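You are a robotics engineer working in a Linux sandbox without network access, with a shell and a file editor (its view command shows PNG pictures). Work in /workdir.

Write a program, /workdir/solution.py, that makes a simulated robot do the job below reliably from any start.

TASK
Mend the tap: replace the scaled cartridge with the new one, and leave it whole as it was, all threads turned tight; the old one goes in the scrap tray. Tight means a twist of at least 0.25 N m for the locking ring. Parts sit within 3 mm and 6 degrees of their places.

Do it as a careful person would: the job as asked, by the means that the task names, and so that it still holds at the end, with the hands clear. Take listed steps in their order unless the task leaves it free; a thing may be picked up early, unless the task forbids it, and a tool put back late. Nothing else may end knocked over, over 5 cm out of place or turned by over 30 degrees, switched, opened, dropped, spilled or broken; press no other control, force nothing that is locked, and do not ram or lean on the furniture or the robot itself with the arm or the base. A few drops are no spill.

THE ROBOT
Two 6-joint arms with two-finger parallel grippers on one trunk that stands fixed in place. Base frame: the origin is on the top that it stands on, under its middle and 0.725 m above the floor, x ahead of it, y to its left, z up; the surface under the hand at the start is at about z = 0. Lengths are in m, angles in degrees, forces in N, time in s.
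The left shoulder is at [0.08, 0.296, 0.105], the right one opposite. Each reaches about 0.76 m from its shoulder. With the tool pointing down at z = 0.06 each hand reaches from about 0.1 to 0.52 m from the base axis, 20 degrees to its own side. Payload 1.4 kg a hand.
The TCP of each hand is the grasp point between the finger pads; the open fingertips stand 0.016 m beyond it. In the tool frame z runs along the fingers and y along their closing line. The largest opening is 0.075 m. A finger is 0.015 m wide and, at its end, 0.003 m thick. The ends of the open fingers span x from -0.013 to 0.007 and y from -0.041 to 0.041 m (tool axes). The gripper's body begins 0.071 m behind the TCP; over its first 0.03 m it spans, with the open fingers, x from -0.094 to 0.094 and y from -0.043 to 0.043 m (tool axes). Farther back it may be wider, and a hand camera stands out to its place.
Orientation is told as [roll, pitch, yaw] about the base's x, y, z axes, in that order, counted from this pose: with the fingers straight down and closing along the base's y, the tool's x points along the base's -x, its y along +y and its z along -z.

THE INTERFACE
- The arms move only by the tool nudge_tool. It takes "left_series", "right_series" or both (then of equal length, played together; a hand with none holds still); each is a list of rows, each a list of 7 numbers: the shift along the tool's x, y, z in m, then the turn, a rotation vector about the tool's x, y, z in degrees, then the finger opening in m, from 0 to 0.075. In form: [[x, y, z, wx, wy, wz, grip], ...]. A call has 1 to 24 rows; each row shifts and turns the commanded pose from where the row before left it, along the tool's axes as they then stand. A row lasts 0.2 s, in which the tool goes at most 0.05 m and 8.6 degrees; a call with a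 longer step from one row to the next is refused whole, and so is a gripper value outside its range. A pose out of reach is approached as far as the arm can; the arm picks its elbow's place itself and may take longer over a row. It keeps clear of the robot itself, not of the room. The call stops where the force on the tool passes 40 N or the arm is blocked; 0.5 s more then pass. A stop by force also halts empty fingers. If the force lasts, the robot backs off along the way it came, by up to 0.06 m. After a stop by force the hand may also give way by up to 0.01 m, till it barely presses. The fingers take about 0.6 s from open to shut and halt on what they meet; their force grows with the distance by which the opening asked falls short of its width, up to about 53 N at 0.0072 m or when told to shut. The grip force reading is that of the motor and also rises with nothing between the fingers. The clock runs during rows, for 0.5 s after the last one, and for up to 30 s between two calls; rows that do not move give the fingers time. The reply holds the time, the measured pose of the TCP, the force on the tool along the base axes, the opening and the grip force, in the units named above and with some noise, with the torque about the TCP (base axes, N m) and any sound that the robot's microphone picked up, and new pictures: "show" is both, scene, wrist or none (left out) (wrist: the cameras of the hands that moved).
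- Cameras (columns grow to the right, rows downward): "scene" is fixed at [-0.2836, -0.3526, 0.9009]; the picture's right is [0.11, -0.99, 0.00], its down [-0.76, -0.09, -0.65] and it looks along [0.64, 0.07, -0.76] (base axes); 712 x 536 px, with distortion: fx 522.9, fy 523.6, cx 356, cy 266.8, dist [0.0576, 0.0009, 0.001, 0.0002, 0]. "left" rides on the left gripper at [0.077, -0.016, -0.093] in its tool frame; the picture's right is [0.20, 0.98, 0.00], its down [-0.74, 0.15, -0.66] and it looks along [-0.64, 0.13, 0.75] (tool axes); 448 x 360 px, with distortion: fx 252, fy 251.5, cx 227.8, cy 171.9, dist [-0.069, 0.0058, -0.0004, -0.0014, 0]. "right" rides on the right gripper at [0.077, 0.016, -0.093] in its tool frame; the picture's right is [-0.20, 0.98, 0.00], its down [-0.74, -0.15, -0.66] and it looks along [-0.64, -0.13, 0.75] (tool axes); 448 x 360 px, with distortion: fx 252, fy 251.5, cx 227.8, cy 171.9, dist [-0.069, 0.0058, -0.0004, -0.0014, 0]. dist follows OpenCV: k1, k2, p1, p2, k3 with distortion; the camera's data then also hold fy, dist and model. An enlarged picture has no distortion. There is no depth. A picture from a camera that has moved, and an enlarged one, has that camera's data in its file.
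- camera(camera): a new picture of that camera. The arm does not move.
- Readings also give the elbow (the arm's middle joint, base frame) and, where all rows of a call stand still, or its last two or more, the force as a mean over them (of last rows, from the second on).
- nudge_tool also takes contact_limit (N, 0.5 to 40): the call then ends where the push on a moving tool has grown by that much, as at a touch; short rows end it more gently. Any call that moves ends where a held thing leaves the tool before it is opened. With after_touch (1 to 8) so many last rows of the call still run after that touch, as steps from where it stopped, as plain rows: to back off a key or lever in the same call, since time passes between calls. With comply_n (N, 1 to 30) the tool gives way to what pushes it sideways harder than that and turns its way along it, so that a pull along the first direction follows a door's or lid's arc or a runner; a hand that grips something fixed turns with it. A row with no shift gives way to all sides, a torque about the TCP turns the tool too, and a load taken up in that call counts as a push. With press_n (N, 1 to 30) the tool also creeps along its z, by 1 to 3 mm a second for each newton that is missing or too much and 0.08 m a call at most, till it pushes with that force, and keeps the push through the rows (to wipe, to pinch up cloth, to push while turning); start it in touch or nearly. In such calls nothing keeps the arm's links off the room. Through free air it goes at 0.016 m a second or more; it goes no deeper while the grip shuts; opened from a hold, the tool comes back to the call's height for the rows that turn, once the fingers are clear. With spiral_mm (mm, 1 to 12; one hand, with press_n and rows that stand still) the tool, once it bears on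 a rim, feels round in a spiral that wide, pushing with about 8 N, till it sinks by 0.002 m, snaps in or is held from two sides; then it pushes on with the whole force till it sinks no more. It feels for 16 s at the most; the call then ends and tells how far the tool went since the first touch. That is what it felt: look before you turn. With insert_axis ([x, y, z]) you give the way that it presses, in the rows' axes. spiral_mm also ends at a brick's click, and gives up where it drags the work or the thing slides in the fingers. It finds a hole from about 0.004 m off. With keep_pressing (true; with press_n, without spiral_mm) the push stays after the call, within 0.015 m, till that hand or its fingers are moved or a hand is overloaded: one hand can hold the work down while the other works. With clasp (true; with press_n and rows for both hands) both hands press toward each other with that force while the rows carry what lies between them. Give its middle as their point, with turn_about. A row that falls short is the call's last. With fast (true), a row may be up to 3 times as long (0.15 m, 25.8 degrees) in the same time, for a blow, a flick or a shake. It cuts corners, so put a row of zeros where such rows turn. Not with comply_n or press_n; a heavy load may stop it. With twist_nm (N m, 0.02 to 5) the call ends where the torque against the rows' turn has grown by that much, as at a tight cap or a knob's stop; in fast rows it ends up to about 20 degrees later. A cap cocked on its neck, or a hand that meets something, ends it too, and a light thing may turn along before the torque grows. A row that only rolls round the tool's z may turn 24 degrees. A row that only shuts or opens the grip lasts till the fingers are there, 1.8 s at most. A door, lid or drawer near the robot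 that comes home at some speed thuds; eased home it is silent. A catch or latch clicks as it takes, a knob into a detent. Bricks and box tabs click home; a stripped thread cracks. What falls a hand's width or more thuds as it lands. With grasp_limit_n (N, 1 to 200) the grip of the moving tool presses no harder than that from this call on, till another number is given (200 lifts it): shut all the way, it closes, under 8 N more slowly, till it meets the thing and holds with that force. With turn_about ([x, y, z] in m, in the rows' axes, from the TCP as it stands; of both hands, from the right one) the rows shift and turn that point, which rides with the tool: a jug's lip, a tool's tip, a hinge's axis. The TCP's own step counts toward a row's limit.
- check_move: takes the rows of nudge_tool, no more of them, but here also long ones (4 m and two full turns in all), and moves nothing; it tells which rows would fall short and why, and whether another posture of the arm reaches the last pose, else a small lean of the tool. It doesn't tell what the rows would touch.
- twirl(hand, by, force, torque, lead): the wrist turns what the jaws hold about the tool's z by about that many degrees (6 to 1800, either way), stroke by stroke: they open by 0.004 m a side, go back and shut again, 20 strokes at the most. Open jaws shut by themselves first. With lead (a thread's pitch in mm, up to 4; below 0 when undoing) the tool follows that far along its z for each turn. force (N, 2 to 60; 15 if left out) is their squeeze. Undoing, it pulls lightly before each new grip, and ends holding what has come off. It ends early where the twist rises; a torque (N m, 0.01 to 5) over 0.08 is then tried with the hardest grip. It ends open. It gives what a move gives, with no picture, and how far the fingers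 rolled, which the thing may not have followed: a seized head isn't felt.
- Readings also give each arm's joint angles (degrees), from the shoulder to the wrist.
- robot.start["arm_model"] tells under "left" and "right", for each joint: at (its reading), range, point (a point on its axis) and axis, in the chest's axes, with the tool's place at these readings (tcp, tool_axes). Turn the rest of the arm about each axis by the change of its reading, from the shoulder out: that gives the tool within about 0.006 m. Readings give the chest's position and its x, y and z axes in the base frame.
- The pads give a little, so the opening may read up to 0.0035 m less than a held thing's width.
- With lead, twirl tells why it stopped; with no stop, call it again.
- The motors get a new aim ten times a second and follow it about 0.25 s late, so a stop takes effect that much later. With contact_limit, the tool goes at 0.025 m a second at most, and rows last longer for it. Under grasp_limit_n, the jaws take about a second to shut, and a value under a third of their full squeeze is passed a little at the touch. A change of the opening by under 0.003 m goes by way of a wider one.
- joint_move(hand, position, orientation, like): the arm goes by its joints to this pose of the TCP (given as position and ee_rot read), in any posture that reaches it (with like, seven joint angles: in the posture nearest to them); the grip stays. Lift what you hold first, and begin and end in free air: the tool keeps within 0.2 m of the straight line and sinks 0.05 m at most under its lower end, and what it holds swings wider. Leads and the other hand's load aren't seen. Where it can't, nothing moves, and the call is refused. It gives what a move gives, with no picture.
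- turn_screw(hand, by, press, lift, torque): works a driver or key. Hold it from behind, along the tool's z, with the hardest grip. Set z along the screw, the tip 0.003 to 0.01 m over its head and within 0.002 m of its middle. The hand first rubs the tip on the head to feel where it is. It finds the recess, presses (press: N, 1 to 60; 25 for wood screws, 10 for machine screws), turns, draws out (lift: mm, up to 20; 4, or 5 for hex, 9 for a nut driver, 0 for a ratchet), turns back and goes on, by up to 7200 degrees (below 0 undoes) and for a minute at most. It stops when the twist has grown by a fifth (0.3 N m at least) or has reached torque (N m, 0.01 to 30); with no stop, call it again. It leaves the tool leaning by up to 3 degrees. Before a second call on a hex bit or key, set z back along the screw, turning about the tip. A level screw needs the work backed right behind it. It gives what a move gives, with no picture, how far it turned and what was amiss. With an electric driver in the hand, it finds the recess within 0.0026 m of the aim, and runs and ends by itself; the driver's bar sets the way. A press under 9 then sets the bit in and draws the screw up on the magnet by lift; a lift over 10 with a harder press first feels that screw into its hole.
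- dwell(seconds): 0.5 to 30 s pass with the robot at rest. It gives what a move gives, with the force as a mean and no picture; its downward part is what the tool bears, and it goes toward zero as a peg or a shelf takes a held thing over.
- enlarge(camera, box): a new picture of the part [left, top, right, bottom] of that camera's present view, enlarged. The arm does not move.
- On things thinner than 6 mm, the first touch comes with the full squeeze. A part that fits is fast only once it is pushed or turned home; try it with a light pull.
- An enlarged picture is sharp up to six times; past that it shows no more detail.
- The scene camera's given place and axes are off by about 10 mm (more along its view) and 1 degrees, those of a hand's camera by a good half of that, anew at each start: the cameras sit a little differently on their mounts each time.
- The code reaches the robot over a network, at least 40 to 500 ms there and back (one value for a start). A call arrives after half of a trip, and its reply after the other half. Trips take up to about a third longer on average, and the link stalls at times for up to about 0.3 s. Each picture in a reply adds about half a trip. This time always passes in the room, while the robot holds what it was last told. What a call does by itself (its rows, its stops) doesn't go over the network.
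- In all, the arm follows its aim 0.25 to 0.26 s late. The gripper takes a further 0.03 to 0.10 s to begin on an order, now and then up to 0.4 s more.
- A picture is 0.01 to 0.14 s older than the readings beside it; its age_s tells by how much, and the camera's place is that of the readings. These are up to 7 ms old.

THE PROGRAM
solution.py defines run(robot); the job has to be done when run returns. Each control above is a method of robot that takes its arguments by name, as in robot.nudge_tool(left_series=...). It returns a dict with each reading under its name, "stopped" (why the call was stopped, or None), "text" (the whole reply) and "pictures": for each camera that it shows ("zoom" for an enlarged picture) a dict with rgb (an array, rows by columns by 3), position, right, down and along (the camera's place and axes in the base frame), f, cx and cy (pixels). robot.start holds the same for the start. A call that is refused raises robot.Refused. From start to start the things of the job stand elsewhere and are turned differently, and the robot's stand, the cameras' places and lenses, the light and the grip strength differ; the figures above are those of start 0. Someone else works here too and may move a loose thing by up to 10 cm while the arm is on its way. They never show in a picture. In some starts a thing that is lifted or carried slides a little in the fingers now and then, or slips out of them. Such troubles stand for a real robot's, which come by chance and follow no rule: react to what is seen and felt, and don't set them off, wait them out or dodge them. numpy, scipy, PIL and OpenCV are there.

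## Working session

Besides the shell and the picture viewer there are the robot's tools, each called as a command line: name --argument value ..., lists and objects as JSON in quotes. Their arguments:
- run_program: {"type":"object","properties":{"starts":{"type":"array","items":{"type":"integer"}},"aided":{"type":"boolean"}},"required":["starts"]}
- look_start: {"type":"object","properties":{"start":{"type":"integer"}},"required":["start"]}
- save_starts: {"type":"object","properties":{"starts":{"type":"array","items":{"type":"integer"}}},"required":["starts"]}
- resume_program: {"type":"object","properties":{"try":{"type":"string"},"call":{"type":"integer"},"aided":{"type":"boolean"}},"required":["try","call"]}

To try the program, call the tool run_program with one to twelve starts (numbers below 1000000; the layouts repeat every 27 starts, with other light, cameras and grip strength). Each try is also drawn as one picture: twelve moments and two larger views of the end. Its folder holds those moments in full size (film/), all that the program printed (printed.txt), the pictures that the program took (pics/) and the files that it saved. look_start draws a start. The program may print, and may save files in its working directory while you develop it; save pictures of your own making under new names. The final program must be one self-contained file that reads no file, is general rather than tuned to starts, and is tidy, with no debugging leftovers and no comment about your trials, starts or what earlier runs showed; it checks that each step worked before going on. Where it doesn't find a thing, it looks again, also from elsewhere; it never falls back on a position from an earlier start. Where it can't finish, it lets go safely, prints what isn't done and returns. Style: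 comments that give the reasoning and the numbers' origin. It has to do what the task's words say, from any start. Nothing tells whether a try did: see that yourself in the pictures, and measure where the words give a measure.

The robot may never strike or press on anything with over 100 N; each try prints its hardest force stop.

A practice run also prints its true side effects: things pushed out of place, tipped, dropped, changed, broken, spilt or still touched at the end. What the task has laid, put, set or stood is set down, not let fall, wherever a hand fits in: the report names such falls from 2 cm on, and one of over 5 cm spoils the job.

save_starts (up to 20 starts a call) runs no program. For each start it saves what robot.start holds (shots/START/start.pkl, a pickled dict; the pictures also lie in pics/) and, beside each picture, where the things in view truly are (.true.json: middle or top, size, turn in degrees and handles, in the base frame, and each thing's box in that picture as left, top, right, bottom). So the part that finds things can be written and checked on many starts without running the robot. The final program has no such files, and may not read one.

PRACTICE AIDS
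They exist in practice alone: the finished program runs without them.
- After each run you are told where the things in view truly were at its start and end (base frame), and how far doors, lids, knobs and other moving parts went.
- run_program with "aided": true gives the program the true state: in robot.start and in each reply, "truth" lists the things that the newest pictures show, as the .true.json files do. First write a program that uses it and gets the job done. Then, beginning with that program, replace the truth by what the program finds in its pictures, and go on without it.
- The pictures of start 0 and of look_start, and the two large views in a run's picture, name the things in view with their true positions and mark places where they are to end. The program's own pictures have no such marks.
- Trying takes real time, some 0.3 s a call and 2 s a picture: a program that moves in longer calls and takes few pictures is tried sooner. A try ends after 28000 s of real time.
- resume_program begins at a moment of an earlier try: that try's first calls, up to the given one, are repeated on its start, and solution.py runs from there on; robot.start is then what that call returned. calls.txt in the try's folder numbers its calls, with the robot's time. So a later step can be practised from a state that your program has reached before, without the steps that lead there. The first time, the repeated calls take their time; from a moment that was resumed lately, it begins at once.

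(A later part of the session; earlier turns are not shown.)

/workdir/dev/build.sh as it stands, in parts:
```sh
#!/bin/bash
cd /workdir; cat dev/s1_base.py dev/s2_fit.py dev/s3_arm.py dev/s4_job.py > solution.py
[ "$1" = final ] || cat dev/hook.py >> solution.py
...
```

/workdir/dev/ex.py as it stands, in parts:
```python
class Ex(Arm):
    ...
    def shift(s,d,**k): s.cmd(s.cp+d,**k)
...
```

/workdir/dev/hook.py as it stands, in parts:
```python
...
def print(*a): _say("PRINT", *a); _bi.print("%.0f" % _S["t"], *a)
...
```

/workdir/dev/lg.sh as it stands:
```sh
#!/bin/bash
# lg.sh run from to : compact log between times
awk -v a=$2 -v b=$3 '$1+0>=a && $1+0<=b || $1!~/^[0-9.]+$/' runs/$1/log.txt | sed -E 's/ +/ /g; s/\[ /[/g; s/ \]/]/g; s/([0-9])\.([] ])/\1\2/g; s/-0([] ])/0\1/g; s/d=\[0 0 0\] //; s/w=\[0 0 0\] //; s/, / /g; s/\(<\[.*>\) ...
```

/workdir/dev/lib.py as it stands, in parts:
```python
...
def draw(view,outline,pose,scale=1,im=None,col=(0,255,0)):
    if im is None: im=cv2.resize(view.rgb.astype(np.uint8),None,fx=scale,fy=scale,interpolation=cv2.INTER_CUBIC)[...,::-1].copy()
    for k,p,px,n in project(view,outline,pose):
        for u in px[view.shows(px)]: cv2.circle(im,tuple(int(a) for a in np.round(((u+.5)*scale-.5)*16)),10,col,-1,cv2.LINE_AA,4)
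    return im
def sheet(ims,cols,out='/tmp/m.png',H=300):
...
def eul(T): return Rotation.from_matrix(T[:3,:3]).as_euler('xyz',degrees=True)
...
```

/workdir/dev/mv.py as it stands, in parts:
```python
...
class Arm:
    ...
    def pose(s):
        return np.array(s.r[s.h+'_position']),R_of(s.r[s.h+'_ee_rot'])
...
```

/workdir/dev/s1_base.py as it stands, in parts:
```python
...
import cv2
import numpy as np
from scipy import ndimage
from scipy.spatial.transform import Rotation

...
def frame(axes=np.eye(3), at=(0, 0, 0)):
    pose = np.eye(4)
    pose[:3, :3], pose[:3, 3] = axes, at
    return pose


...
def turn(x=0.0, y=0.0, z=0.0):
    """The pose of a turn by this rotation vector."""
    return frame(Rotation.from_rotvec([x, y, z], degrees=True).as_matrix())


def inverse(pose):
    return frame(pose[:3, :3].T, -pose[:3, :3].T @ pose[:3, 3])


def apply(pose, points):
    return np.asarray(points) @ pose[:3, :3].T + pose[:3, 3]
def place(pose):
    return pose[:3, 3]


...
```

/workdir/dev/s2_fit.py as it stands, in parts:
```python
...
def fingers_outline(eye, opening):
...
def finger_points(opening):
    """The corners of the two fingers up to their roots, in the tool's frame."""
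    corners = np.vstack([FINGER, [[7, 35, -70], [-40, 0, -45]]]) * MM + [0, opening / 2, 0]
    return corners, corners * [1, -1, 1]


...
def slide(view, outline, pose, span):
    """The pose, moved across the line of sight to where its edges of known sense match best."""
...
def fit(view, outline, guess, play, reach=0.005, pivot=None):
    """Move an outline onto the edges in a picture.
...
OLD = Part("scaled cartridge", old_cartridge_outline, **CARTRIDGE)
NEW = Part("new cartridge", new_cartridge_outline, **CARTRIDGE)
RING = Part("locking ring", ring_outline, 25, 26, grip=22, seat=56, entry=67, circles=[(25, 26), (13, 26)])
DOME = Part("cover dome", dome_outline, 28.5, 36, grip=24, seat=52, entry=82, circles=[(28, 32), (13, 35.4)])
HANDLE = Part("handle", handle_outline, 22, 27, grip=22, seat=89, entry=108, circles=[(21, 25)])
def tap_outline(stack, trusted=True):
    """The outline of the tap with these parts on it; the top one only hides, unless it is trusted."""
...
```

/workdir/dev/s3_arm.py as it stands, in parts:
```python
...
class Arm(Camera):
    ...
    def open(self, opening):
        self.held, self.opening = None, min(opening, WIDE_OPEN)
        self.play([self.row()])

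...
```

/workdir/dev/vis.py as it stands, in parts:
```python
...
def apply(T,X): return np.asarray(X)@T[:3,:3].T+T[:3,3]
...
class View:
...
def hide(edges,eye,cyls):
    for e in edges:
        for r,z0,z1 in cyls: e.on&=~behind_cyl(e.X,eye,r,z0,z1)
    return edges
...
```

```bash
cd /workdir; dev/lg.sh 013_start10 372 440
```

```text
 373.7 #306 l 24r w=[0 0 191.7] g=0 tw0.45 -> p=[275.4 155.7 87.7] e=[-1.0 1.8 -124.6] F=[-2.8 1.0 -0.2] Tz=0.05 o=49.3
 374.6 #307 l 1r w=[0 0 8] g=0 tw0.45 -> p=[275.6 155.5 87.8] e=[-1.1 1.8 -132.5] F=[-1.3 2.1 0.5] Tz=0.04 o=49.3
 374.6 REGRIP_RING 100
 376.1 #308 l 1r g=68 -> p=[275.6 156.1 87.9] e=[-1.2 1.9 -132.3] F=[0.4 0.2 0.6] Tz=0.03 o=68.2
 378.6 #309 l 9r w=[0 0 -198.5] g=68 -> p=[278.6 148.1 85.3] e=[0.2 -1.3 62.8] F=[2.7 -1.4 0.0] Tz=-0.05 o=68.2
 378.6 fit v75 0.80/84 [3.6 -0.9 8.8][0.1 -0.4 0] -> <[277.6 146.3 14.3][0.4 0.7 -86.3]>
 379.9 #311 l 1r d=[2.2 0.5 -2.5] w=[0.3 0.4 -0.1] g=68 -> p=[277.7 147.6 87] e=[-0.1 -0.9 63.6] F=[1.0 -0.2 -0.4] Tz=-0.02 o=68.2
 380.7 #312 l 1r d=[2.2 -0.5 -0.5] w=[-0.1 0.1 0.6] g=68 -> p=[276.3 146.4 87.1] e=[0.1 -0.6 63.3] F=[-0.5 0.3 -0.9] Tz=0.03 o=68.2
 382.3 #313 l 1r g=0 gl50 -> p=[275.8 146.7 87.3] e=[0.2 -0.7 63.4] F=[1.0 -1.2 0.2] Tz=-0.02 o=49.6
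 383.2 #314 l 1r d=[0 0 3] g=0 -> p=[275.9 146.7 87.2] e=[0.2 -0.7 63.4] F=[0.5 -0.1 3.2] Tz=0.0 o=49.6
 388.8 #315 l 24r w=[0 0 190.9] g=0 tw0.45 -> p=[276.9 159.6 88.5] e=[-0.6 3.4 -119.1] F=[-1.7 2.2 0.6] Tz=-0.43 o=49.5 STOP24
 388.8 LET_GO left
 389.9 #316 l 1r g=64 -> p=[277 159.7 88.7] e=[-0.6 3.4 -118.2] F=[-0.4 1.8 -0.2] Tz=-0.06 o=63.4
 391.0 #317 l 2r d=[0.1 0 -27.1] g=64 -> p=[276.2 158.3 113.3] e=[-1.0 3.5 -117.7] F=[0.3 0.0 -1.1] Tz=-0.04 o=63.4
 391.0 = <[277.5 161.1 69.1][-1.1 -3.1 91.4]>
 391.0 SITS locking ring
 391.0 fit v76 0.08/11 [0.9 0.3 9.3][-0.2 0.2 0] -> <[280.5 152.6 18.4][0.2 0.8 -86.3]>
 391.0 fit v76 0.19/26 [0.1 0.1 -0.4][0 0 -0.2] -> <[277.4 145.6 64.3][0.4 0.7 -86.4]>
 391.0 fit v76 0.15/21 [0.1 0.2 0.4][-0.1 0.1 -0.1] -> <[277.5 145.5 68.8][0.3 0.7 -86.3]>
 391.0 fit v76 0.23/32 [0.1 0 0][0 0.2 0.2] -> <[277.3 145.5 72][0.4 0.9 -86]>
 391.0 fit v76 0.22/31 [-0.1 0.2 -3][-0.1 -0.2 0.1] -> <[277.4 145.7 73.2][0.3 0.5 -86.1]>
 391.0 fit v76 0.23/32 [0 0 1.3][0 0.1 -0.2] -> <[277.2 145.4 83.4][0.3 0.8 -86.5]>
 391.0 PRINT locking ring sits None
 391.0 REFIT cover dome
 391.0 PICK_UP left cover dome
 391.0 LOCATE left cover dome
 391.0 HOVER left [198.3 -7.9 0]
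 395.7 #320 l 16r d=[-145.3 -101.1 -42.4] w=[-8.2 -6.6 -52.7] g=64 -> p=[182.8 19.4 167.4] e=[0.2 -10.7 -65.8] F=[-0.7 3.0 -2.5] Tz=-0.05 o=63.4
 395.7 CALIBRATE
 395.7 SEE_PART left cover dome [198.3 -7.9 0] 0.04
 395.7 fit v78 dome 0.84/97 [-2 1.9 5.8][-1 1.1 0] -> <[201.3 -8 5.8][-0.6 0.5 0]>
 395.7 fit v78 dome 0.18/21 [0.4 -1.5 -3.9][0.7 0.4 0] -> <[221.8 -25.3 -15.9][1 -0.1 0]>
 395.7 fit v78 dome 0.07/8 [-1 1.5 2.2][0.5 -0.2 0] -> <[209.3 -46.4 2.2][0.9 -0.8 0]>
 395.7 = <[201.3 -8 5.8][-0.6 0.5 0]>
 395.7 CHOOSE left cover dome <[201.3 -8 5.8][-0.6 0.5 0]> (<[0 0 24][180 0 180]>,<[0 0 24][-180 0 -165]>,<[0 0 24][180 0 -150]>,<[0 0 24][-180 0 -135]>) None
 395.7 = <[0 0 24][180 0 120]>
 395.7 TAKE left cover dome <[201.3 -8 5.8][-0.6 0.5 0]> <[0 0 24][180 0 120]>
 397.7 #324 l 1r g=73 -> p=[183.7 18.1 167.6] e=[0.1 -10.5 -65.7] F=[0.1 1.1 -0.3] Tz=0.01 o=72.4
 399.2 #325 l 4r d=[-18 7.5 106.6] w=[-0.2 10.2 -5.8] g=73 -> p=[201.2 -8.6 70.3] e=[-0.9 -0.7 -60.1] F=[-1.2 0.8 0.2] Tz=0.0 o=72.4
 399.2 fit v79 dome 0.80/92 [-2.3 -0.3 -0.3][0 -0.5 0] -> <[198.9 -8.3 5.5][-0.6 0 0]>
 400.6 #327 l 2r d=[1.9 -1.2 26.8] w=[-0.5 0.2 -0.3] g=73 -> p=[199.8 -7.9 42] e=[-0.6 -0.3 -59.8] F=[-1.0 -0.1 1.8] Tz=0.0 o=72.4
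 400.6 fit v80 dome 0.80/92 [-0.2 -0.2 0.5][0.1 -0.3 0] -> <[198.7 -8.5 6][-0.5 -0.2 0]>
 401.8 #329 l 1r d=[0.7 -1.6 12.5] w=[-0.5 -0.1 0.2] g=73 -> p=[197.8 -8 28.9] e=[-0.4 -0.4 -59.9] F=[0.6 -0.3 1.4] Tz=-0.03 o=72.4
 402.6 #330 l 1r d=[-0.7 0.6 -1.1] w=[-0.3 -0.1 0.1] g=73 -> p=[198 -6.9 28.5] e=[0.0 -0.3 -60.0] F=[0.5 1.1 0.8] Tz=-0.04 o=72.4
 402.6 fit v81 dome 0.76/86 [-0.9 -0.1 0][0.1 0 0] -> <[197.8 -8.6 6][-0.4 -0.3 0]>
 403.8 #332 l 1r d=[-0.8 -1.7 -1.2] w=[-0.1 0 -0.1] g=73 -> p=[196.6 -8.1 29.6] e=[0.2 -0.3 -60.1] F=[-1.2 4.3 -0.2] Tz=0.03 o=72.4
 404.7 #333 l 1r d=[-0.8 0.8 -0.4] w=[0.1 -0.1 -0.1] g=73 -> p=[197.4 -9.2 29.9] e=[0.2 -0.4 -60.1] F=[-0.9 0.9 0.1] Tz=0.01 o=72.4
 406.2 #334 l 1r g=0 gl30 -> p=[198.7 -8.8 30.3] e=[0.2 -0.5 -59.9] F=[0.1 -1.0 0.7] Tz=-0.03 o=56.4
 406.2 LIFT left <[197.8 -8.6 6][-0.4 -0.3 0]> 0.025
 407.6 #335 l 4r d=[0 0.1 -24.6] g=0 -> p=[197.6 -7.5 49.9] e=[0.3 0.0 -60.0] F=[-1.1 1.5 -1.2] Tz=-0.02 o=56.4
 408.5 #336 l 1r d=[-1.5 0.3 -5] w=[0.1 -0.5 -0.1] g=0 -> p=[199.2 -10.3 57.3] e=[0.2 -0.8 -59.9] F=[1.7 -3.2 1.3] Tz=0.01 o=56.4
 408.5 fit v82 dome 0.88/82 [-0.3 0.2 -0.5][-0.1 0.3 0] -> <[199.5 -9.7 32.9][-0.8 -0.4 0.1]>
 408.5 PUT_ON cover dome
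 408.5 CHOOSE left cover dome <[277.3 145.7 61.2][0.4 0.7 -86.3]> 
 408.5 = <[0.9 -0.2 24.4][179.9 0.3 -120.1]>
 412.6 #339 l 14r d=[56.3 137.1 -106.9] w=[-7.8 0 -32.9] g=0 -> p=[275.2 144.1 152.4] e=[0.7 -0.1 -26.7] F=[-1.8 1.1 -1.3] Tz=-0.02 o=56.4
 412.6 fit v83 dome 0.90/83 [-0.1 0 0.5][-0.3 -0.2 0] -> <[274.3 143.5 128.4][-0.3 -0.6 33.3]>
 412.6 fit v84 0.19/19 [-3.7 0.8 8.1][0.3 0.1 -0.2] -> <[273.2 161 16.8][0.7 0.8 -86.4]>
 414.4 #342 l 2r d=[-2.1 1.7 12] w=[-0.4 0.6 -0.3] g=0 -> p=[278.3 143.9 142.7] e=[1.0 0.2 -26.1] F=[0.3 -0.7 0.1] Tz=-0.02 o=56.4
 415.3 #343 l 1r d=[0.7 0.1 2.3] w=[0 0.2 0.3] g=0 -> p=[278 145.4 139.2] e=[1.4 0.7 -26.3] F=[0.2 0.1 1.0] Tz=0.04 o=56.4
 416.2 #344 l 1r d=[-0.2 -1 -1.3] w=[0.4 -0.3 0.1] g=0 -> p=[278.3 144.6 138.9] e=[1.0 0.5 -26.4] F=[1.5 -1.0 1.1] Tz=0.02 o=56.4
 417.1 #345 l 1r d=[0.4 -0.4 -1.5] w=[0 -0.1 0] g=0 -> p=[277.4 144.4 138.9] e=[1.1 0.7 -26.5] F=[-0.6 0.5 -0.2] Tz=-0.01 o=56.4
 418.3 #346 l 3r d=[-0.6 0 21.9] w=[0.1 -0.3 -0.1] g=0 -> p=[278.1 144.1 118.8] e=[1.1 0.4 -26.4] F=[2.4 -0.5 0.5] Tz=0.05 o=56.4
 419.2 #347 l 1r d=[0.4 0.4 1.8] w=[0.1 0 0] g=0 -> p=[277.3 144.8 116.2] e=[1.1 0.5 -26.4] F=[1.0 -0.3 0.3] Tz=-0.01 o=56.4
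 419.2 fit v85 dome 0.85/78 [0 0 0][0 0 0] -> <[276.9 145.5 92.3][0.5 -0.7 33.7]>
 419.2 fit v86 0.08/8 [-0.4 -0.5 7.5][0 0.1 -0.2] -> <[272.8 150.3 18.3][0.4 0.8 -86.4]>
 420.8 #350 l 1r d=[-0.2 0 3.7] w=[0 -0.1 0] g=0 -> p=[278.4 144.6 112.9] e=[1.0 0.2 -26.4] F=[-1.6 0.6 -1.6] Tz=0.02 o=56.4
 421.7 #351 l 1r d=[0.5 -0.1 0.4] w=[0 0.2 0] g=0 -> p=[277.3 145.1 112.2] e=[1.1 0.3 -26.4] F=[0.0 -1.3 0.2] Tz=0.01 o=56.4
 422.6 #352 l 1r d=[-0.7 -0.1 -0.3] w=[0.1 0.1 0] g=0 -> p=[277.3 145.1 112.2] e=[1.1 0.3 -26.4] F=[0.6 -0.3 0.7] Tz=0.01 o=56.4
 423.4 #353 l 1r d=[-0.7 -0.1 -0.3] w=[0.1 0.1 0] g=0 -> p=[277.2 145 112.2] e=[1.1 0.3 -26.4] F=[0.4 -0.2 0.0] Tz=0.02 o=56.4
 423.4 PRESS [5.3 10.8 -901.9] 0.042 9
 425.3 #354 l 5r d=[-0.1 -0.1 17.1] g=0 cl9 -> p=[277.3 145.1 108.1] e=[1.0 0.1 -26.4] F=[-1.5 -0.5 0.2] Tz=0.03 o=56.4 STOP5
 426.8 #355 l 5r d=[0 -0.2 16.4] w=[-0.1 0.2 0] g=0 cl9 -> p=[276.9 145.4 108] e=[1.0 0.2 -26.4] F=[0.6 0.0 0.7] Tz=-0.01 o=56.4 STOP4
 426.8 LIFT left <[277.6 146.3 14.3][0.4 0.7 -86.3]> 0.087
 427.9 #356 l 2r d=[0 0 -4.2] g=0 -> p=[277.5 144.9 110.6] e=[1.0 0.1 -26.4] F=[-1.3 1.1 -0.4] Tz=-0.02 o=56.4
 428.7 #357 l 1r d=[-0.4 0.1 -6.4] w=[0 0.3 0] g=0 -> p=[278 143.7 117.6] e=[0.9 0.4 -26.6] F=[2.2 -1.2 0.3] Tz=0.0 o=56.4
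 429.6 #358 l 1r d=[0.5 0.8 0.6] w=[-0.1 0 -0.2] g=0 -> p=[278.4 144.4 117.4] e=[0.9 0.4 -26.4] F=[-0.3 0.3 -0.8] Tz=0.01 o=56.4
 429.6 fit v87 dome 0.90/84 [-0.2 0.2 0][0.6 0.4 0] -> <[277.9 145 93.8][0.9 -0.1 33.7]>
 429.6 fit v88 0.16/17 [3.4 -0.6 8.8][-0.1 -0.1 -0.1] -> <[272.5 145.8 19.4][0.3 0.6 -86.4]>
 431.2 #361 l 1r d=[1.2 -0.2 5.2] w=[-0.2 -0.7 -0.1] g=0 -> p=[277.4 145.6 111.1] e=[1.1 0.2 -26.5] F=[2.3 -1.1 0.5] Tz=-0.02 o=56.4
 432.1 #362 l 1r d=[-0.8 -0.5 -1.4] w=[0 -0.6 -0.1] g=0 -> p=[277.9 145.5 112.8] e=[1.2 -0.4 -26.2] F=[0.5 -0.5 -0.7] Tz=-0.02 o=56.4
 432.9 #363 l 1r d=[-0.3 -0.7 0.3] w=[0.1 0 0.2] g=0 -> p=[278.2 145.1 112.7] e=[1.1 -0.5 -26.2] F=[0.4 0.3 -0.2] Tz=-0.01 o=56.4
 433.8 #364 l 1r d=[0.1 -0.5 0.2] w=[0 0.1 0.2] g=0 -> p=[278 144.5 112.5] e=[1.1 -0.5 -26.5] F=[-1.1 1.6 -1.1] Tz=0.05 o=56.4
 433.8 PRESS [5.3 10.8 -901.9] 0.042 9
 435.6 #365 l 5r d=[0.2 -0.1 17.1] g=0 cl9 -> p=[278.4 144.7 108] e=[1.1 -0.8 -26.4] F=[0.6 0.2 1.2] Tz=0.0 o=56.4 STOP5
 437.2 #366 l 5r d=[0.5 -0.4 16.3] w=[0 0.3 0.1] g=0 cl9 -> p=[276.2 145.5 108.2] e=[1.2 -0.3 -26.5] F=[-1.2 0.8 -0.7] Tz=0.0 o=56.4 STOP5
 437.2 LIFT left <[277.6 146.3 14.3][0.4 0.7 -86.3]> 0.087
 438.3 #367 l 2r d=[-0.2 0 -4] g=0 -> p=[277.8 144.2 110.5] e=[1.2 -0.5 -26.5] F=[-2.2 3.1 -2.3] Tz=-0.05 o=56.4
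 439.1 #368 l 1r d=[0.1 0.6 -6.5] w=[0.1 0.1 -0.1] g=0 -> p=[278.5 144.4 116.5] e=[1.2 -0.4 -26.5] F=[0.0 0.4 -0.9] Tz=0.04 o=56.4
 439.1 fit v89 dome 0.91/85 [-0.2 0.2 0][0.6 0.4 0] -> <[277.9 145.1 92.6][0.9 -0.3 33.7]>
 439.1 fit v90 0.16/17 [3.5 -1.1 8.7][-0.1 -0.1 -0.3] -> <[272 145.1 19.2][0.3 0.6 -86.6]>
```

```bash
cd /workdir; cat >> dev/lib.py <<'E'
_LOG={}
def load(run):
    if run not in _LOG: _LOG[run]=pickle.load(open(f'/workdir/runs/{run}/log.pkl','rb'))
    return _LOG[run]
def getview(run,i):
    e=load(run)['views'][i];pic=dict(e['pic']);pic['rgb']=cv2.imdecode(pic['rgb'],1)
    v=View(pic,e['corr'],e['wood']);v.e=e;v.tool=v.pose@inverse(e['mount']);v.id=i
    if e['cam']!='scene' and e['width'] is not None:
        for f in finger_points(e['width']): v.hide(apply(v.tool,f))
    return v
PARTS={p.name:p for p in (OLD,NEW,RING,DOME,HANDLE)}
E
cat > dev/vw.py <<'E'
exec(open('/workdir/dev/lib.py').read())
# vw.py cols H run:v,v,v ...   (v-: no overlay)
cols,H=int(sys.argv[1]),int(sys.argv[2]);ims=[]
for a in sys.argv[3:]:
    run,vs=a.split(':')
    for s in vs.split(','):
        i=int(s.rstrip('-'));v=getview(run,i);k=max(1,H/v.rgb.shape[0])
        im=cv2.resize(v.rgb.astype(np.uint8),None,fx=k,fy=k,interpolation=cv2.INTER_CUBIC)[...,::-1].copy()
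        F=[f for f in load(run)['fits'] if f['v']==i];t=''
        if F and not s.endswith('-'):
            best={}
            for f in F:
                if f['share']>=best.get(f['name'],{'share':-1})['share']: best[f['name']]=f
            for f,col in zip(best.values(),[(0,255,0),(0,0,255),(255,0,255),(255,255,0)]):
                t+=' %.2f'%f['share']
                for px in f['px']:
                    for u in px.astype(float):
                        if np.abs(u).max()<2000: cv2.circle(im,tuple(int(a) for a in np.round(((u+.5)*k-.5)*16)),18,col,-1,cv2.LINE_AA,4)
        ims.append((im,f"{run[-7:]} v{i} t{v.e['t']:.0f} {(v.e['where'] or [''])[-1]}{t}"))
sheet(ims,cols,H=H)
E
python3 dev/vw.py 4 300 013_start10:69,70,71,72,73,74,75,76,25,26,27,28
```

```text
(no output)
```

View /tmp/m.png

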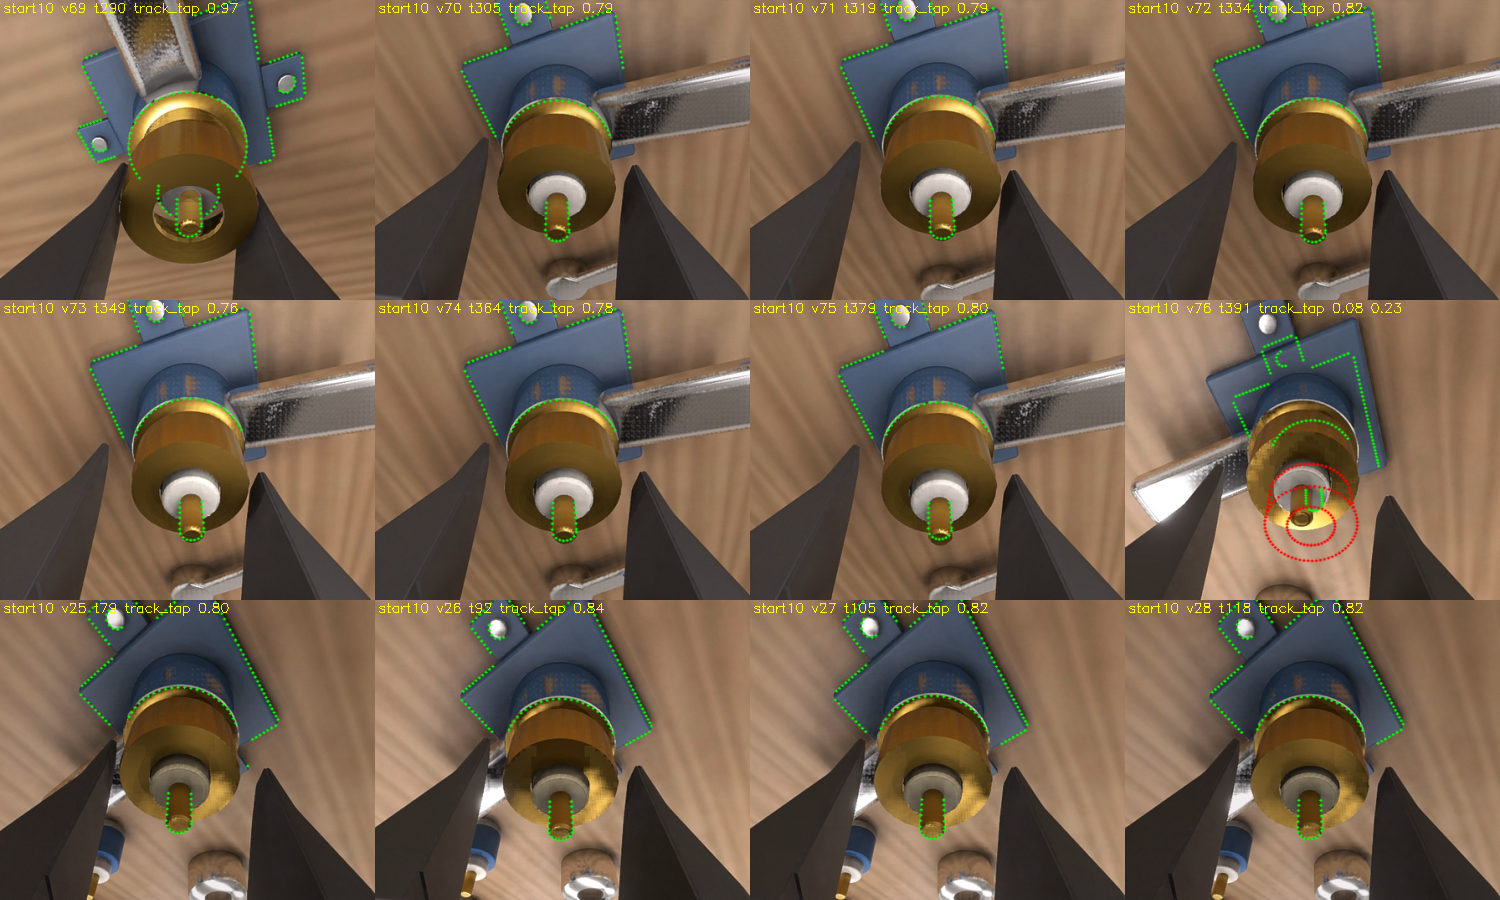

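```bash
cd /workdir; dev/lg.sh 013_start10 309 373; dev/lg.sh 013_start10 88 160 | grep fit
```

```text
 309.4 #269 l 1r d=[0 0 3] g=0 -> p=[278.7 152.3 83.6] e=[-0.2 -0.3 64.8] F=[-1.5 0.6 1.7] Tz=0.02 o=49.5
 314.8 #270 l 24r w=[0 0 190.9] g=0 tw0.45 -> p=[274.7 155.1 84.8] e=[-0.9 0.0 -125.3] F=[-0.2 -0.7 4.5] Tz=0.11 o=49.5
 315.7 #271 l 1r w=[0 0 8] g=0 tw0.45 -> p=[275.3 155.7 84.7] e=[-1.0 -0.1 -133.6] F=[-0.2 -0.9 4.4] Tz=0.08 o=49.5
 315.7 REGRIP_RING 100
 316.8 #272 l 1r g=68 -> p=[278.6 152.8 83.8] e=[-0.1 -0.2 -134.2] F=[0.3 -0.3 0.2] Tz=0.02 o=68.4
 319.3 #273 l 9r w=[0 0 -200.2] g=68 -> p=[280 151.5 81.2] e=[0.2 -0.3 65.2] F=[2.9 -2.5 1.8] Tz=-0.04 o=68.4
 319.3 fit v71 0.79/83 [-0.3 -0.1 0.3][0.1 0.7 0] -> <[278.6 152.7 0.5][0.2 1.1 -86.2]>
 320.5 #275 l 1r d=[0.4 2.1 -2.3] w=[-0.1 -0.8 0] g=68 -> p=[277.8 153.3 82.6] e=[0.5 -0.8 65.8] F=[-1.5 2.0 -1.6] Tz=-0.03 o=68.4
 321.6 #276 l 1r d=[1.7 -1.5 -0.6] w=[0.1 -0.2 0.2] g=68 -> p=[277.7 151.3 82.8] e=[0.2 -1.0 65.6] F=[-1.6 2.9 -2.1] Tz=-0.06 o=68.4
 323.2 #277 l 1r g=0 gl50 -> p=[277.8 151 83.3] e=[0.2 -1.1 65.6] F=[1.0 0.1 -0.1] Tz=-0.01 o=49.7
 324.1 #278 l 1r d=[0 0 3] g=0 -> p=[278 151 83.1] e=[0.2 -1.1 65.6] F=[1.2 0.1 2.6] Tz=-0.02 o=49.7
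 329.6 #279 l 24r w=[0 0 184.6] g=0 tw0.45 -> p=[274.8 155.4 83.9] e=[-0.7 1.6 -117.0] F=[-2.7 0.2 1.1] Tz=0.11 o=49.7
 330.6 #280 l 2r w=[0 0 15.4] g=0 tw0.45 -> p=[275.3 155.6 83.8] e=[-0.9 1.3 -132.6] F=[-0.7 1.9 4.1] Tz=0.06 o=49.7
 330.6 REGRIP_RING 100
 331.7 #281 l 1r g=68 -> p=[278.1 152.7 83.6] e=[-0.3 1.2 -133.7] F=[0.2 0.6 0.5] Tz=0.04 o=67.5
 334.1 #282 l 9r w=[0 0 -199.6] g=68 -> p=[278.7 150.5 81.1] e=[0.1 -1.2 64.6] F=[2.5 -1.2 1.4] Tz=-0.07 o=67.5
 334.1 fit v72 0.82/87 [0.3 -0.4 0.5][0.1 0.1 0] -> <[278.8 152.5 1.4][0.3 1.1 -86.2]>
 335.4 #284 l 1r d=[-1 0.7 -3.5] w=[-0.1 0 0] g=68 -> p=[277 152.1 82.5] e=[0.4 -1.2 64.9] F=[0.5 -0.3 -0.2] Tz=-0.02 o=67.5
 336.3 #285 l 1r d=[0.4 -1.9 -2.1] w=[0.1 0.1 0.2] g=68 -> p=[279.3 151.6 85] e=[0.1 -1.2 65.0] F=[-1.4 -0.1 0.2] Tz=-0.01 o=67.5
 337.9 #286 l 1r g=0 gl50 -> p=[278.6 151.8 85.5] e=[0.2 -1.2 64.9] F=[0.6 -1.3 0.7] Tz=0.0 o=49.5
 338.8 #287 l 1r d=[0 0 3] g=0 -> p=[278.6 151.6 85.3] e=[0.2 -1.2 64.9] F=[0.5 -1.6 4.2] Tz=-0.03 o=49.5
 344.4 #288 l 24r w=[0 0 191.2] g=0 tw0.45 -> p=[274.7 154.9 86.1] e=[-1.1 1.2 -124.3] F=[1.6 -1.8 2.9] Tz=0.12 o=49.5
 345.3 #289 l 1r w=[0 0 8] g=0 tw0.45 -> p=[275.2 155.3 86] e=[-1.2 1.1 -132.4] F=[-1.6 0.8 0.7] Tz=0.07 o=49.5
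 345.3 REGRIP_RING 100
 346.4 #290 l 1r g=68 -> p=[279 152 84.9] e=[-0.3 1.1 -133.6] F=[-0.6 0.0 -0.5] Tz=0.05 o=67.6
 349.0 #291 l 9r w=[0 0 -199.5] g=68 -> p=[280.3 149.6 83.5] e=[0.1 -1.2 65.0] F=[-0.7 -0.1 0.3] Tz=-0.02 o=67.6
 349.0 fit v73 0.76/81 [0.4 -0.3 0.9][0 0 0] -> <[278.6 152.1 2.3][0.2 1.2 -86.2]>
 350.2 #293 l 1r d=[-0.5 2.9 -2] w=[-0.1 0 0] g=68 -> p=[278.7 151.4 85.6] e=[0.2 -1.2 65.2] F=[1.2 -1.1 0.2] Tz=0.0 o=67.6
 351.1 #294 l 1r d=[1 -0.1 0.2] w=[-0.2 0.1 0.1] g=68 -> p=[278 151 85] e=[0.2 -1.2 65.2] F=[0.6 -0.6 0.2] Tz=0.0 o=67.6
 352.7 #295 l 1r g=0 gl50 -> p=[277.8 151 85.1] e=[0.2 -1.2 65.2] F=[0.7 -0.7 -0.3] Tz=-0.02 o=49.3
 353.6 #296 l 1r d=[0 0 3] g=0 -> p=[278 151 84.9] e=[0.2 -1.2 65.2] F=[1.3 -0.6 3.8] Tz=0.02 o=49.3
 359.2 #297 l 24r w=[0 0 191.6] g=0 tw0.45 -> p=[274.7 155 85.9] e=[-0.8 1.4 -124.8] F=[0.7 -1.0 3.1] Tz=0.12 o=49.7
 360.1 #298 l 1r w=[0 0 8] g=0 tw0.45 -> p=[275.6 156 85.9] e=[-1.1 1.2 -132.7] F=[1.4 -2.6 3.7] Tz=0.06 o=49.7
 360.1 REGRIP_RING 100
 361.2 #299 l 1r g=68 -> p=[276.9 153.3 85.3] e=[-0.6 1.1 -133.6] F=[0.1 0.1 0.4] Tz=0.03 o=68.2
 363.6 #300 l 9r w=[0 0 -199.5] g=68 -> p=[277.2 150.1 82.8] e=[0.4 -1.1 64.4] F=[2.7 -0.9 0.8] Tz=-0.04 o=68.2
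 363.6 fit v74 0.78/81 [1.5 -0.3 3.3][0.1 -0.1 0] -> <[278.4 150.6 5.6][0.3 1.1 -86.3]>
 364.9 #302 l 1r d=[-0.2 -0.6 -3.5] w=[0.3 -0.1 0] g=68 -> p=[277.4 151.1 83.9] e=[0.3 -1.0 64.9] F=[1.3 -0.1 0.7] Tz=-0.02 o=68.2
 365.8 #303 l 1r d=[1.6 -1.5 -2.3] w=[0 -0.1 0.2] g=68 -> p=[277.3 150 85.8] e=[0.3 -1.0 65.0] F=[0.0 0.7 -0.7] Tz=-0.03 o=68.2
 367.4 #304 l 1r g=0 gl50 -> p=[277.8 150.3 87.1] e=[0.3 -1.3 65.0] F=[0.9 -0.2 0.7] Tz=0.02 o=49.1
 368.2 #305 l 1r d=[0 0 3] g=0 -> p=[277.8 149.8 86.9] e=[0.3 -1.3 65.0] F=[-0.9 1.1 1.1] Tz=-0.01 o=49.1
 91.9 fit v26 0.84/111 [-0.1 -0.2 -0.1][0 0 0] -> <[276.1 154.4 2.8][0.1 0.1 -86.5]>
 105.0 fit v27 0.82/107 [0.2 0.2 0.6][0 0 0.1] -> <[276.1 154.9 3.1][0.2 0.1 -86.5]>
 118.0 fit v28 0.82/107 [0.3 -0.2 -0.4][-0.1 -0.1 -0.1] -> <[275.9 154.6 2.6][0.1 0 -86.5]>
 131.1 fit v29 0.85/110 [0 0 0.1][0 0.1 0] -> <[275.4 154.9 2.7][0.1 0.1 -86.5]>
 144.2 fit v30 0.82/106 [0 0.1 0.1][0 0 0] -> <[276 154.6 2.8][0.1 0.1 -86.5]>
 155.3 fit v31 ring 0.92/100 [-0.1 0.5 2.6][1.2 1.1 -0.1] -> <[274.4 153.9 121.2][1.1 0.4 112.9]>
```

```bash
cd /workdir; cat > /tmp/a.py <<'E'
exec(open('/workdir/dev/lib.py').read())
run='013_start10';ims=[]
G=shift(.276,.152,.0015)@turn(.3,.3,-86.4)
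for i in (69,70,73,74,75,76,84,86,88):
    v=getview(run,i);st=[PARTS[n] for n in v.e['stack']];o=tap_outline(st)
    g=slide(v,o,G,.025);p,s,c=fit(v,o,g,[.01]*3+[2]*3,.006);p,s,c=fit(v,o,p,[.01]*3+[2]*3,.003)
    w=v.e['width'];fo=lambda e:fingers_outline(e,w);v.hidden[:]=0
    q,s2,c2=fit(v,fo,v.tool,[.004]*3+[.5]*3,.003)
    print(i,place(p)*1000,eul(p),'%.2f'%s,'| fingers',place(inverse(v.tool)@q)*1000,'%.2f'%s2,c2,'tool',place(v.tool)*1000,v.e['pic'].get('age_s'))
    ims.append(draw(v,fo,q,im=draw(v,o,p)))
sheet(ims,5)
E
python3 /tmp/a.py; grep -E "^(30[0-9]|31[0-9])\b" runs/013_start10/calls.txt | cut -c1-200 | head -5; head -3 runs/013_start10/calls.txt | cut -c1-200
```

```text
69 [276.  152.2   1.7] [  0.2   0.  -86.4] 0.74 | fingers [ 0.1 -0.1 -0. ] 0.73 59 tool [275.9 151.3  97. ] 0.027
70 [278.8 152.9   0.6] [  0.3   1.2 -86.2] 0.77 | fingers [ 0.2 -0.1 -0.1] 1.00 82 tool [276.6 150.   78.8] 0.023
73 [278.7 152.9   0.6] [  0.2   1.2 -86.2] 0.77 | fingers [0.  0.  0.1] 1.00 81 tool [280.8 148.8  83.4] 0.03
74 [278.9 152.8   0.5] [  0.3   1.2 -86.3] 0.78 | fingers [ 0.1 -0.   0.1] 1.00 82 tool [277.5 149.1  82.7] 0.047
75 [278.7 152.6   0.5] [  0.3   1.1 -86.2] 0.76 | fingers [-0.1  0.   0.3] 1.00 81 tool [278.6 147.2  85. ] 0.031
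76 [276.7 154.6   3.2] [  0.4  -0.4 -86.4] 0.84 | fingers [ 0.1 -0.1 -0.1] 0.97 74 tool [278.1 158.4 113.5] 0.023
84 [275.9 152.8   1.5] [  0.3   0.3 -86.3] 0.85 | fingers [-0.   0.   0.2] 0.66 23 tool [275.  143.6 152.5] 0.025
86 [276.  152.1   1.8] [  0.4   0.4 -86.3] 0.85 | fingers [-0.  -0.   0.2] 0.70 46 tool [277.7 144.8 116.3] 0.053
88 [275.6 152.1   1.9] [  0.4   0.4 -86.3] 0.86 | fingers [ 0. -0.  0.] 0.67 42 tool [279.  144.2 117.7] 0.042
300 363.6 s nudge_tool
301 363.8 s enlarge
302 364.9 s nudge_tool
303 365.8 s nudge_tool
304 367.4 s nudge_tool
1 0.4 s camera
2 1.2 s enlarge
3 2.3 s check_move
```

View /tmp/m.png

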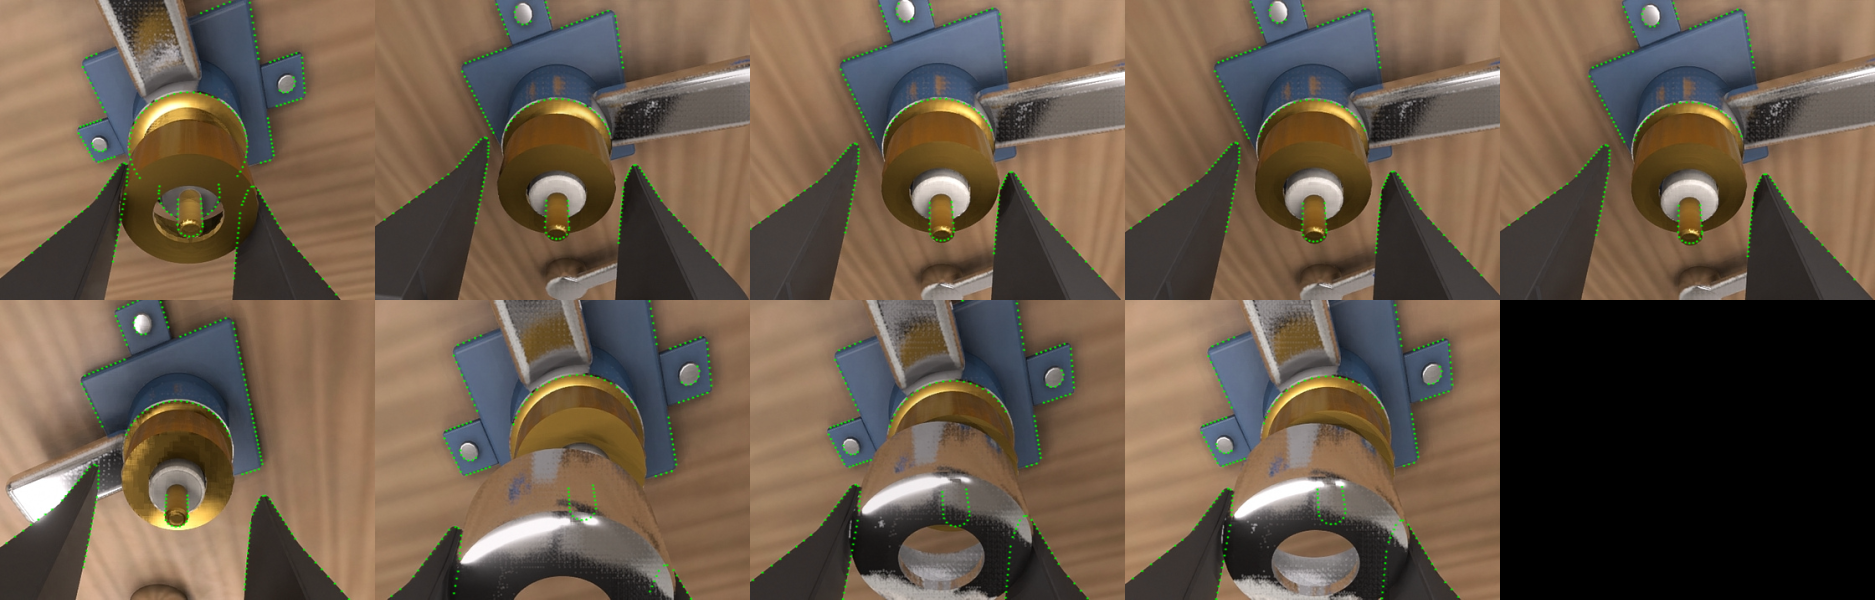

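```bash
cd /workdir; python3 - <<'E'
p='dev/s1_base.py';s=open(p).read()
s=s.replace("""def inverse(pose):
    return frame(pose[:3, :3].T, -pose[:3, :3].T @ pose[:3, 3])


""","")
s=s.replace("""import numpy as np
from scipy import ndimage""","""import numpy as np
from numpy.linalg import inv as inverse
from scipy import ndimage""")
open(p,'w').write(s)
E
dev/lg.sh 013_start0 128 185 | grep -v REGRIP; echo; dev/lg.sh 013_start5 150 180
```

```text
 128.8 #96 r 1r g=0 gl50 -> p=[299.7 -114 96.7] e=[5.1 -0.9 -61.7] F=[2.6 1.1 1.5] Tz=0.01 o=49.3
 132.6 #97 r 15r w=[0 0 -199.4] g=0 -> p=[298.2 -107.9 100.1] e=[-5.5 0.9 137.3] F=[-1.6 -0.6 2.7] Tz=-0.05 o=49.4
 134.1 #98 r 3r d=[0 0 -10] g=0 -> p=[297.5 -108.7 100.4] e=[-5.2 0.9 137.4] F=[-2.1 -2.3 -5.5] Tz=-0.02 o=49.4
 135.2 #99 r 1r d=[0 0 9] g=0 -> p=[297.8 -107.6 100.1] e=[-5.5 0.9 137.5] F=[0.3 0.9 3.6] Tz=0.05 o=49.4
 136.5 #100 r 1r g=68 -> p=[300.2 -111 101.1] e=[-5.3 2.1 137.3] F=[1.0 1.2 1.0] Tz=0.01 o=68.4
 139.1 #101 r 9r w=[0 0 199.3] g=68 -> p=[299.4 -114.2 98.1] e=[5.2 -1.1 -61.0] F=[-0.2 0.5 0.9] Tz=0.0 o=68.4
 139.1 fit v27 0.90/121 [0.2 0 1][-0.1 -0.1 0.1] -> <[305.9 -110.8 7.1][4.2 -2.5 -43.8]>
 140.8 #103 r 1r d=[-0.5 -0.1 2.2] w=[0.5 0.1 0] g=68 -> p=[299.2 -114.2 97] e=[4.9 -1.0 -61.3] F=[0.9 0.6 1.2] Tz=-0.01 o=68.4
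 141.9 #104 r 1r d=[1.5 0 1.2] w=[0.1 -0.1 -0.2] g=68 -> p=[299 -113.8 97] e=[5.0 -1.0 -61.2] F=[-0.3 0.0 0.6] Tz=0.0 o=68.4
 143.8 #105 r 1r g=0 gl50 -> p=[299.4 -113.2 96.9] e=[5.0 -1.0 -61.3] F=[0.1 0.2 -0.8] Tz=-0.03 o=49.2
 147.6 #106 r 15r w=[0 0 -199.1] g=0 -> p=[298.2 -107.6 100.4] e=[-5.3 1.5 137.5] F=[2.6 3.7 4.0] Tz=-0.06 o=49.2
 149.1 #107 r 3r d=[0 0 -10] g=0 -> p=[298.3 -109.4 100.9] e=[-4.9 1.6 137.8] F=[-1.3 0.5 -6.4] Tz=-0.04 o=49.1
 150.2 #108 r 1r d=[0 0 9] g=0 -> p=[298.5 -108.4 100.6] e=[-5.3 1.6 137.9] F=[1.5 3.1 4.0] Tz=-0.08 o=49.1
 151.4 #109 r 1r g=68 -> p=[297.6 -111.8 97.7] e=[-4.6 2.2 137.9] F=[0.3 1.1 0.4] Tz=-0.02 o=68.0
 154.1 #110 r 9r w=[0 0 199.7] g=68 -> p=[299.4 -113.3 95.7] e=[4.4 -1.1 -61.5] F=[1.8 2.3 1.0] Tz=0.04 o=68.0
 154.1 fit v28 0.88/119 [0 -0.2 -0.5][0.1 0 -0.1] -> <[306.5 -111.2 7.1][4.3 -2.5 -43.9]>
 156.5 #112 r 1r g=0 gl50 -> p=[299.5 -113.1 95.2] e=[4.6 -1.1 -61.7] F=[0.6 0.1 -0.3] Tz=-0.03 o=49.5
 160.6 #113 r 15r w=[0 0 -199.5] g=0 -> p=[298.9 -108.6 99.1] e=[-5.0 1.6 136.9] F=[2.6 5.1 1.9] Tz=-0.08 o=49.5
 162.1 #114 r 3r d=[0 0 -10] g=0 -> p=[298.1 -108.9 99.2] e=[-4.7 1.7 137.4] F=[-0.1 -0.6 -5.3] Tz=-0.03 o=49.5
 163.3 #115 r 1r d=[0 0 9] g=0 -> p=[298.9 -108.3 98.9] e=[-5.0 1.7 137.4] F=[0.7 2.0 3.2] Tz=0.0 o=49.5
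 164.5 #116 r 1r g=68 -> p=[298.2 -110.8 97.6] e=[-4.6 2.0 137.3] F=[0.1 1.0 0.9] Tz=-0.01 o=68.6
 167.3 #117 r 9r w=[0 0 199] g=68 -> p=[299 -113.3 96.3] e=[4.7 -1.1 -60.9] F=[1.9 1.4 0.9] Tz=0.03 o=68.6
 167.3 fit v29 0.88/119 [0 0 -0.4][0 0 0] -> <[306.6 -111.6 7][4.4 -2.5 -43.9]>
 169.1 #119 r 1r d=[-1.6 0.4 0.6] w=[-0.2 0.1 0] g=68 -> p=[299.9 -114.7 96.2] e=[4.7 -1.1 -61.3] F=[1.4 1.0 0.0] Tz=0.0 o=68.6
 170.1 #120 r 1r d=[1.2 -0.2 0.5] w=[-0.2 0 -0.3] g=68 -> p=[299.3 -112.9 96.2] e=[4.8 -1.1 -61.3] F=[1.5 1.1 0.1] Tz=0.0 o=68.6
 172.1 #121 r 1r g=0 gl50 -> p=[299.2 -113.3 95.5] e=[5.1 -1.0 -61.3] F=[0.4 -0.4 0.2] Tz=0.02 o=49.6
 176.0 #122 r 15r w=[0 0 -199.1] g=0 -> p=[297.9 -107.5 99.3] e=[-5.4 1.2 137.8] F=[1.3 2.2 3.1] Tz=-0.07 o=49.6
 177.5 #123 r 3r d=[0 0 -10] g=0 -> p=[296.9 -110 101.9] e=[-4.7 1.5 138.0] F=[0.8 0.3 -1.2] Tz=-0.01 o=49.6
 178.5 #124 r 1r d=[0 0 9] g=0 -> p=[298.8 -108.7 99.8] e=[-5.4 1.5 138.0] F=[0.9 2.4 2.6] Tz=-0.02 o=49.6
 179.8 #125 r 1r g=68 -> p=[299.6 -110.1 99.7] e=[-5.3 2.0 137.9] F=[-0.1 0.6 0.9] Tz=0.03 o=67.6
 182.4 #126 r 9r w=[0 0 199.7] g=68 -> p=[299 -112.3 96.9] e=[4.9 -1.1 -60.7] F=[3.9 2.0 1.3] Tz=0.01 o=67.6
 182.4 fit v30 0.81/109 [0 0 -0.4][-0.5 0.1 0] -> <[306.6 -111.5 6.6][3.9 -2.3 -43.9]>
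 184.3 #128 r 1r d=[-1.2 0.3 1.4] w=[0.5 0.1 0] g=68 -> p=[299.1 -114.1 95] e=[4.6 -0.9 -61.2] F=[-1.4 -1.1 -0.7] Tz=0.01 o=67.6

 151.0 #112 r 3r d=[0 0 -10] g=0 -> p=[299.3 -125.8 80.7] e=[1.8 -1.9 135.2] F=[1.9 -0.4 -7.4] Tz=-0.04 o=49.6
 151.9 #113 r 1r d=[0 0 9] g=0 -> p=[300.2 -125.3 80.1] e=[1.6 -1.9 135.1] F=[0.9 0.9 1.7] Tz=-0.01 o=49.6
 151.9 REGRIP_RING -100
 153.1 #114 r 1r g=68 -> p=[300 -125.2 80.3] e=[1.6 -1.9 135.2] F=[0.4 0.9 0.2] Tz=-0.03 o=68.4
 155.7 #115 r 9r w=[0 0 199.2] g=68 -> p=[301.2 -124.3 81.7] e=[-1.8 1.0 -62.7] F=[-1.4 -1.0 -0.3] Tz=0.05 o=68.4
 155.7 fit v31 0.86/112 [-0.1 0.1 -0.1][0 -0.1 0] -> <[298.3 -127 2][-1.3 1.5 -44.6]>
 157.2 #117 r 1r d=[-0.6 -1.7 1.5] w=[-0.1 0 0] g=68 -> p=[299.6 -126.1 81.5] e=[-1.9 1.1 -62.9] F=[0.8 1.3 1.2] Tz=0.03 o=68.4
 158.2 #118 r 1r d=[-1.7 0.8 1.2] w=[-0.2 -0.1 0] g=68 -> p=[300.4 -127.8 79.7] e=[-1.4 1.1 -63.3] F=[1.1 0.7 0.0] Tz=0.03 o=68.4
 160.0 #119 r 1r g=0 gl50 -> p=[301.1 -127.7 79.5] e=[-1.2 1.0 -63.3] F=[-0.1 0.6 0.3] Tz=0.03 o=48.8
 163.7 #120 r 15r w=[0 0 -198.9] g=0 -> p=[300.9 -126.1 79.7] e=[0.6 -2.1 135.0] F=[0.3 1.5 -0.2] Tz=-0.04 o=48.8
 165.1 #121 r 3r d=[0 0 -10] g=0 -> p=[298.8 -127.9 85] e=[1.3 -2.1 135.2] F=[0.7 0.0 -0.9] Tz=0.0 o=48.8
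 166.1 #122 r 1r d=[0 0 9] g=0 -> p=[300.6 -126.6 80.2] e=[0.6 -2.1 135.3] F=[2.3 3.0 0.1] Tz=-0.01 o=48.8
 166.1 REGRIP_RING -100
 167.2 #123 r 1r g=68 -> p=[300.3 -126.6 80.1] e=[0.7 -2.0 135.4] F=[0.6 0.2 0.1] Tz=-0.01 o=67.8
 169.8 #124 r 9r w=[0 0 199.6] g=68 -> p=[301.2 -127.1 79.9] e=[-1.4 1.0 -63.6] F=[2.3 1.6 0.1] Tz=0.03 o=67.8
 169.8 fit v32 0.84/107 [0 0 0.2][0.1 0 0] -> <[298.2 -126.6 1.9][-1.2 1.5 -44.6]>
 171.3 #126 r 1r d=[1.9 -0.1 -1] w=[0.1 0 0] g=68 -> p=[301.1 -126.7 80] e=[-1.5 1.0 -63.9] F=[1.1 -0.2 -0.7] Tz=0.03 o=67.8
 172.9 #127 r 1r g=0 gl50 -> p=[300.7 -126.6 80.1] e=[-1.6 0.9 -64.2] F=[-0.5 -0.5 0.2] Tz=-0.03 o=48.9
 175.4 #128 r 15r w=[0 0 -200] g=0 -> p=[334.5 -113.4 81.5] e=[-0.7 -7.6 28.3] F=[2.2 1.4 0.4] Tz=0.01 o=0.0 STOP9
 175.4 PRINT Not done: the locking ring left the fingers
```

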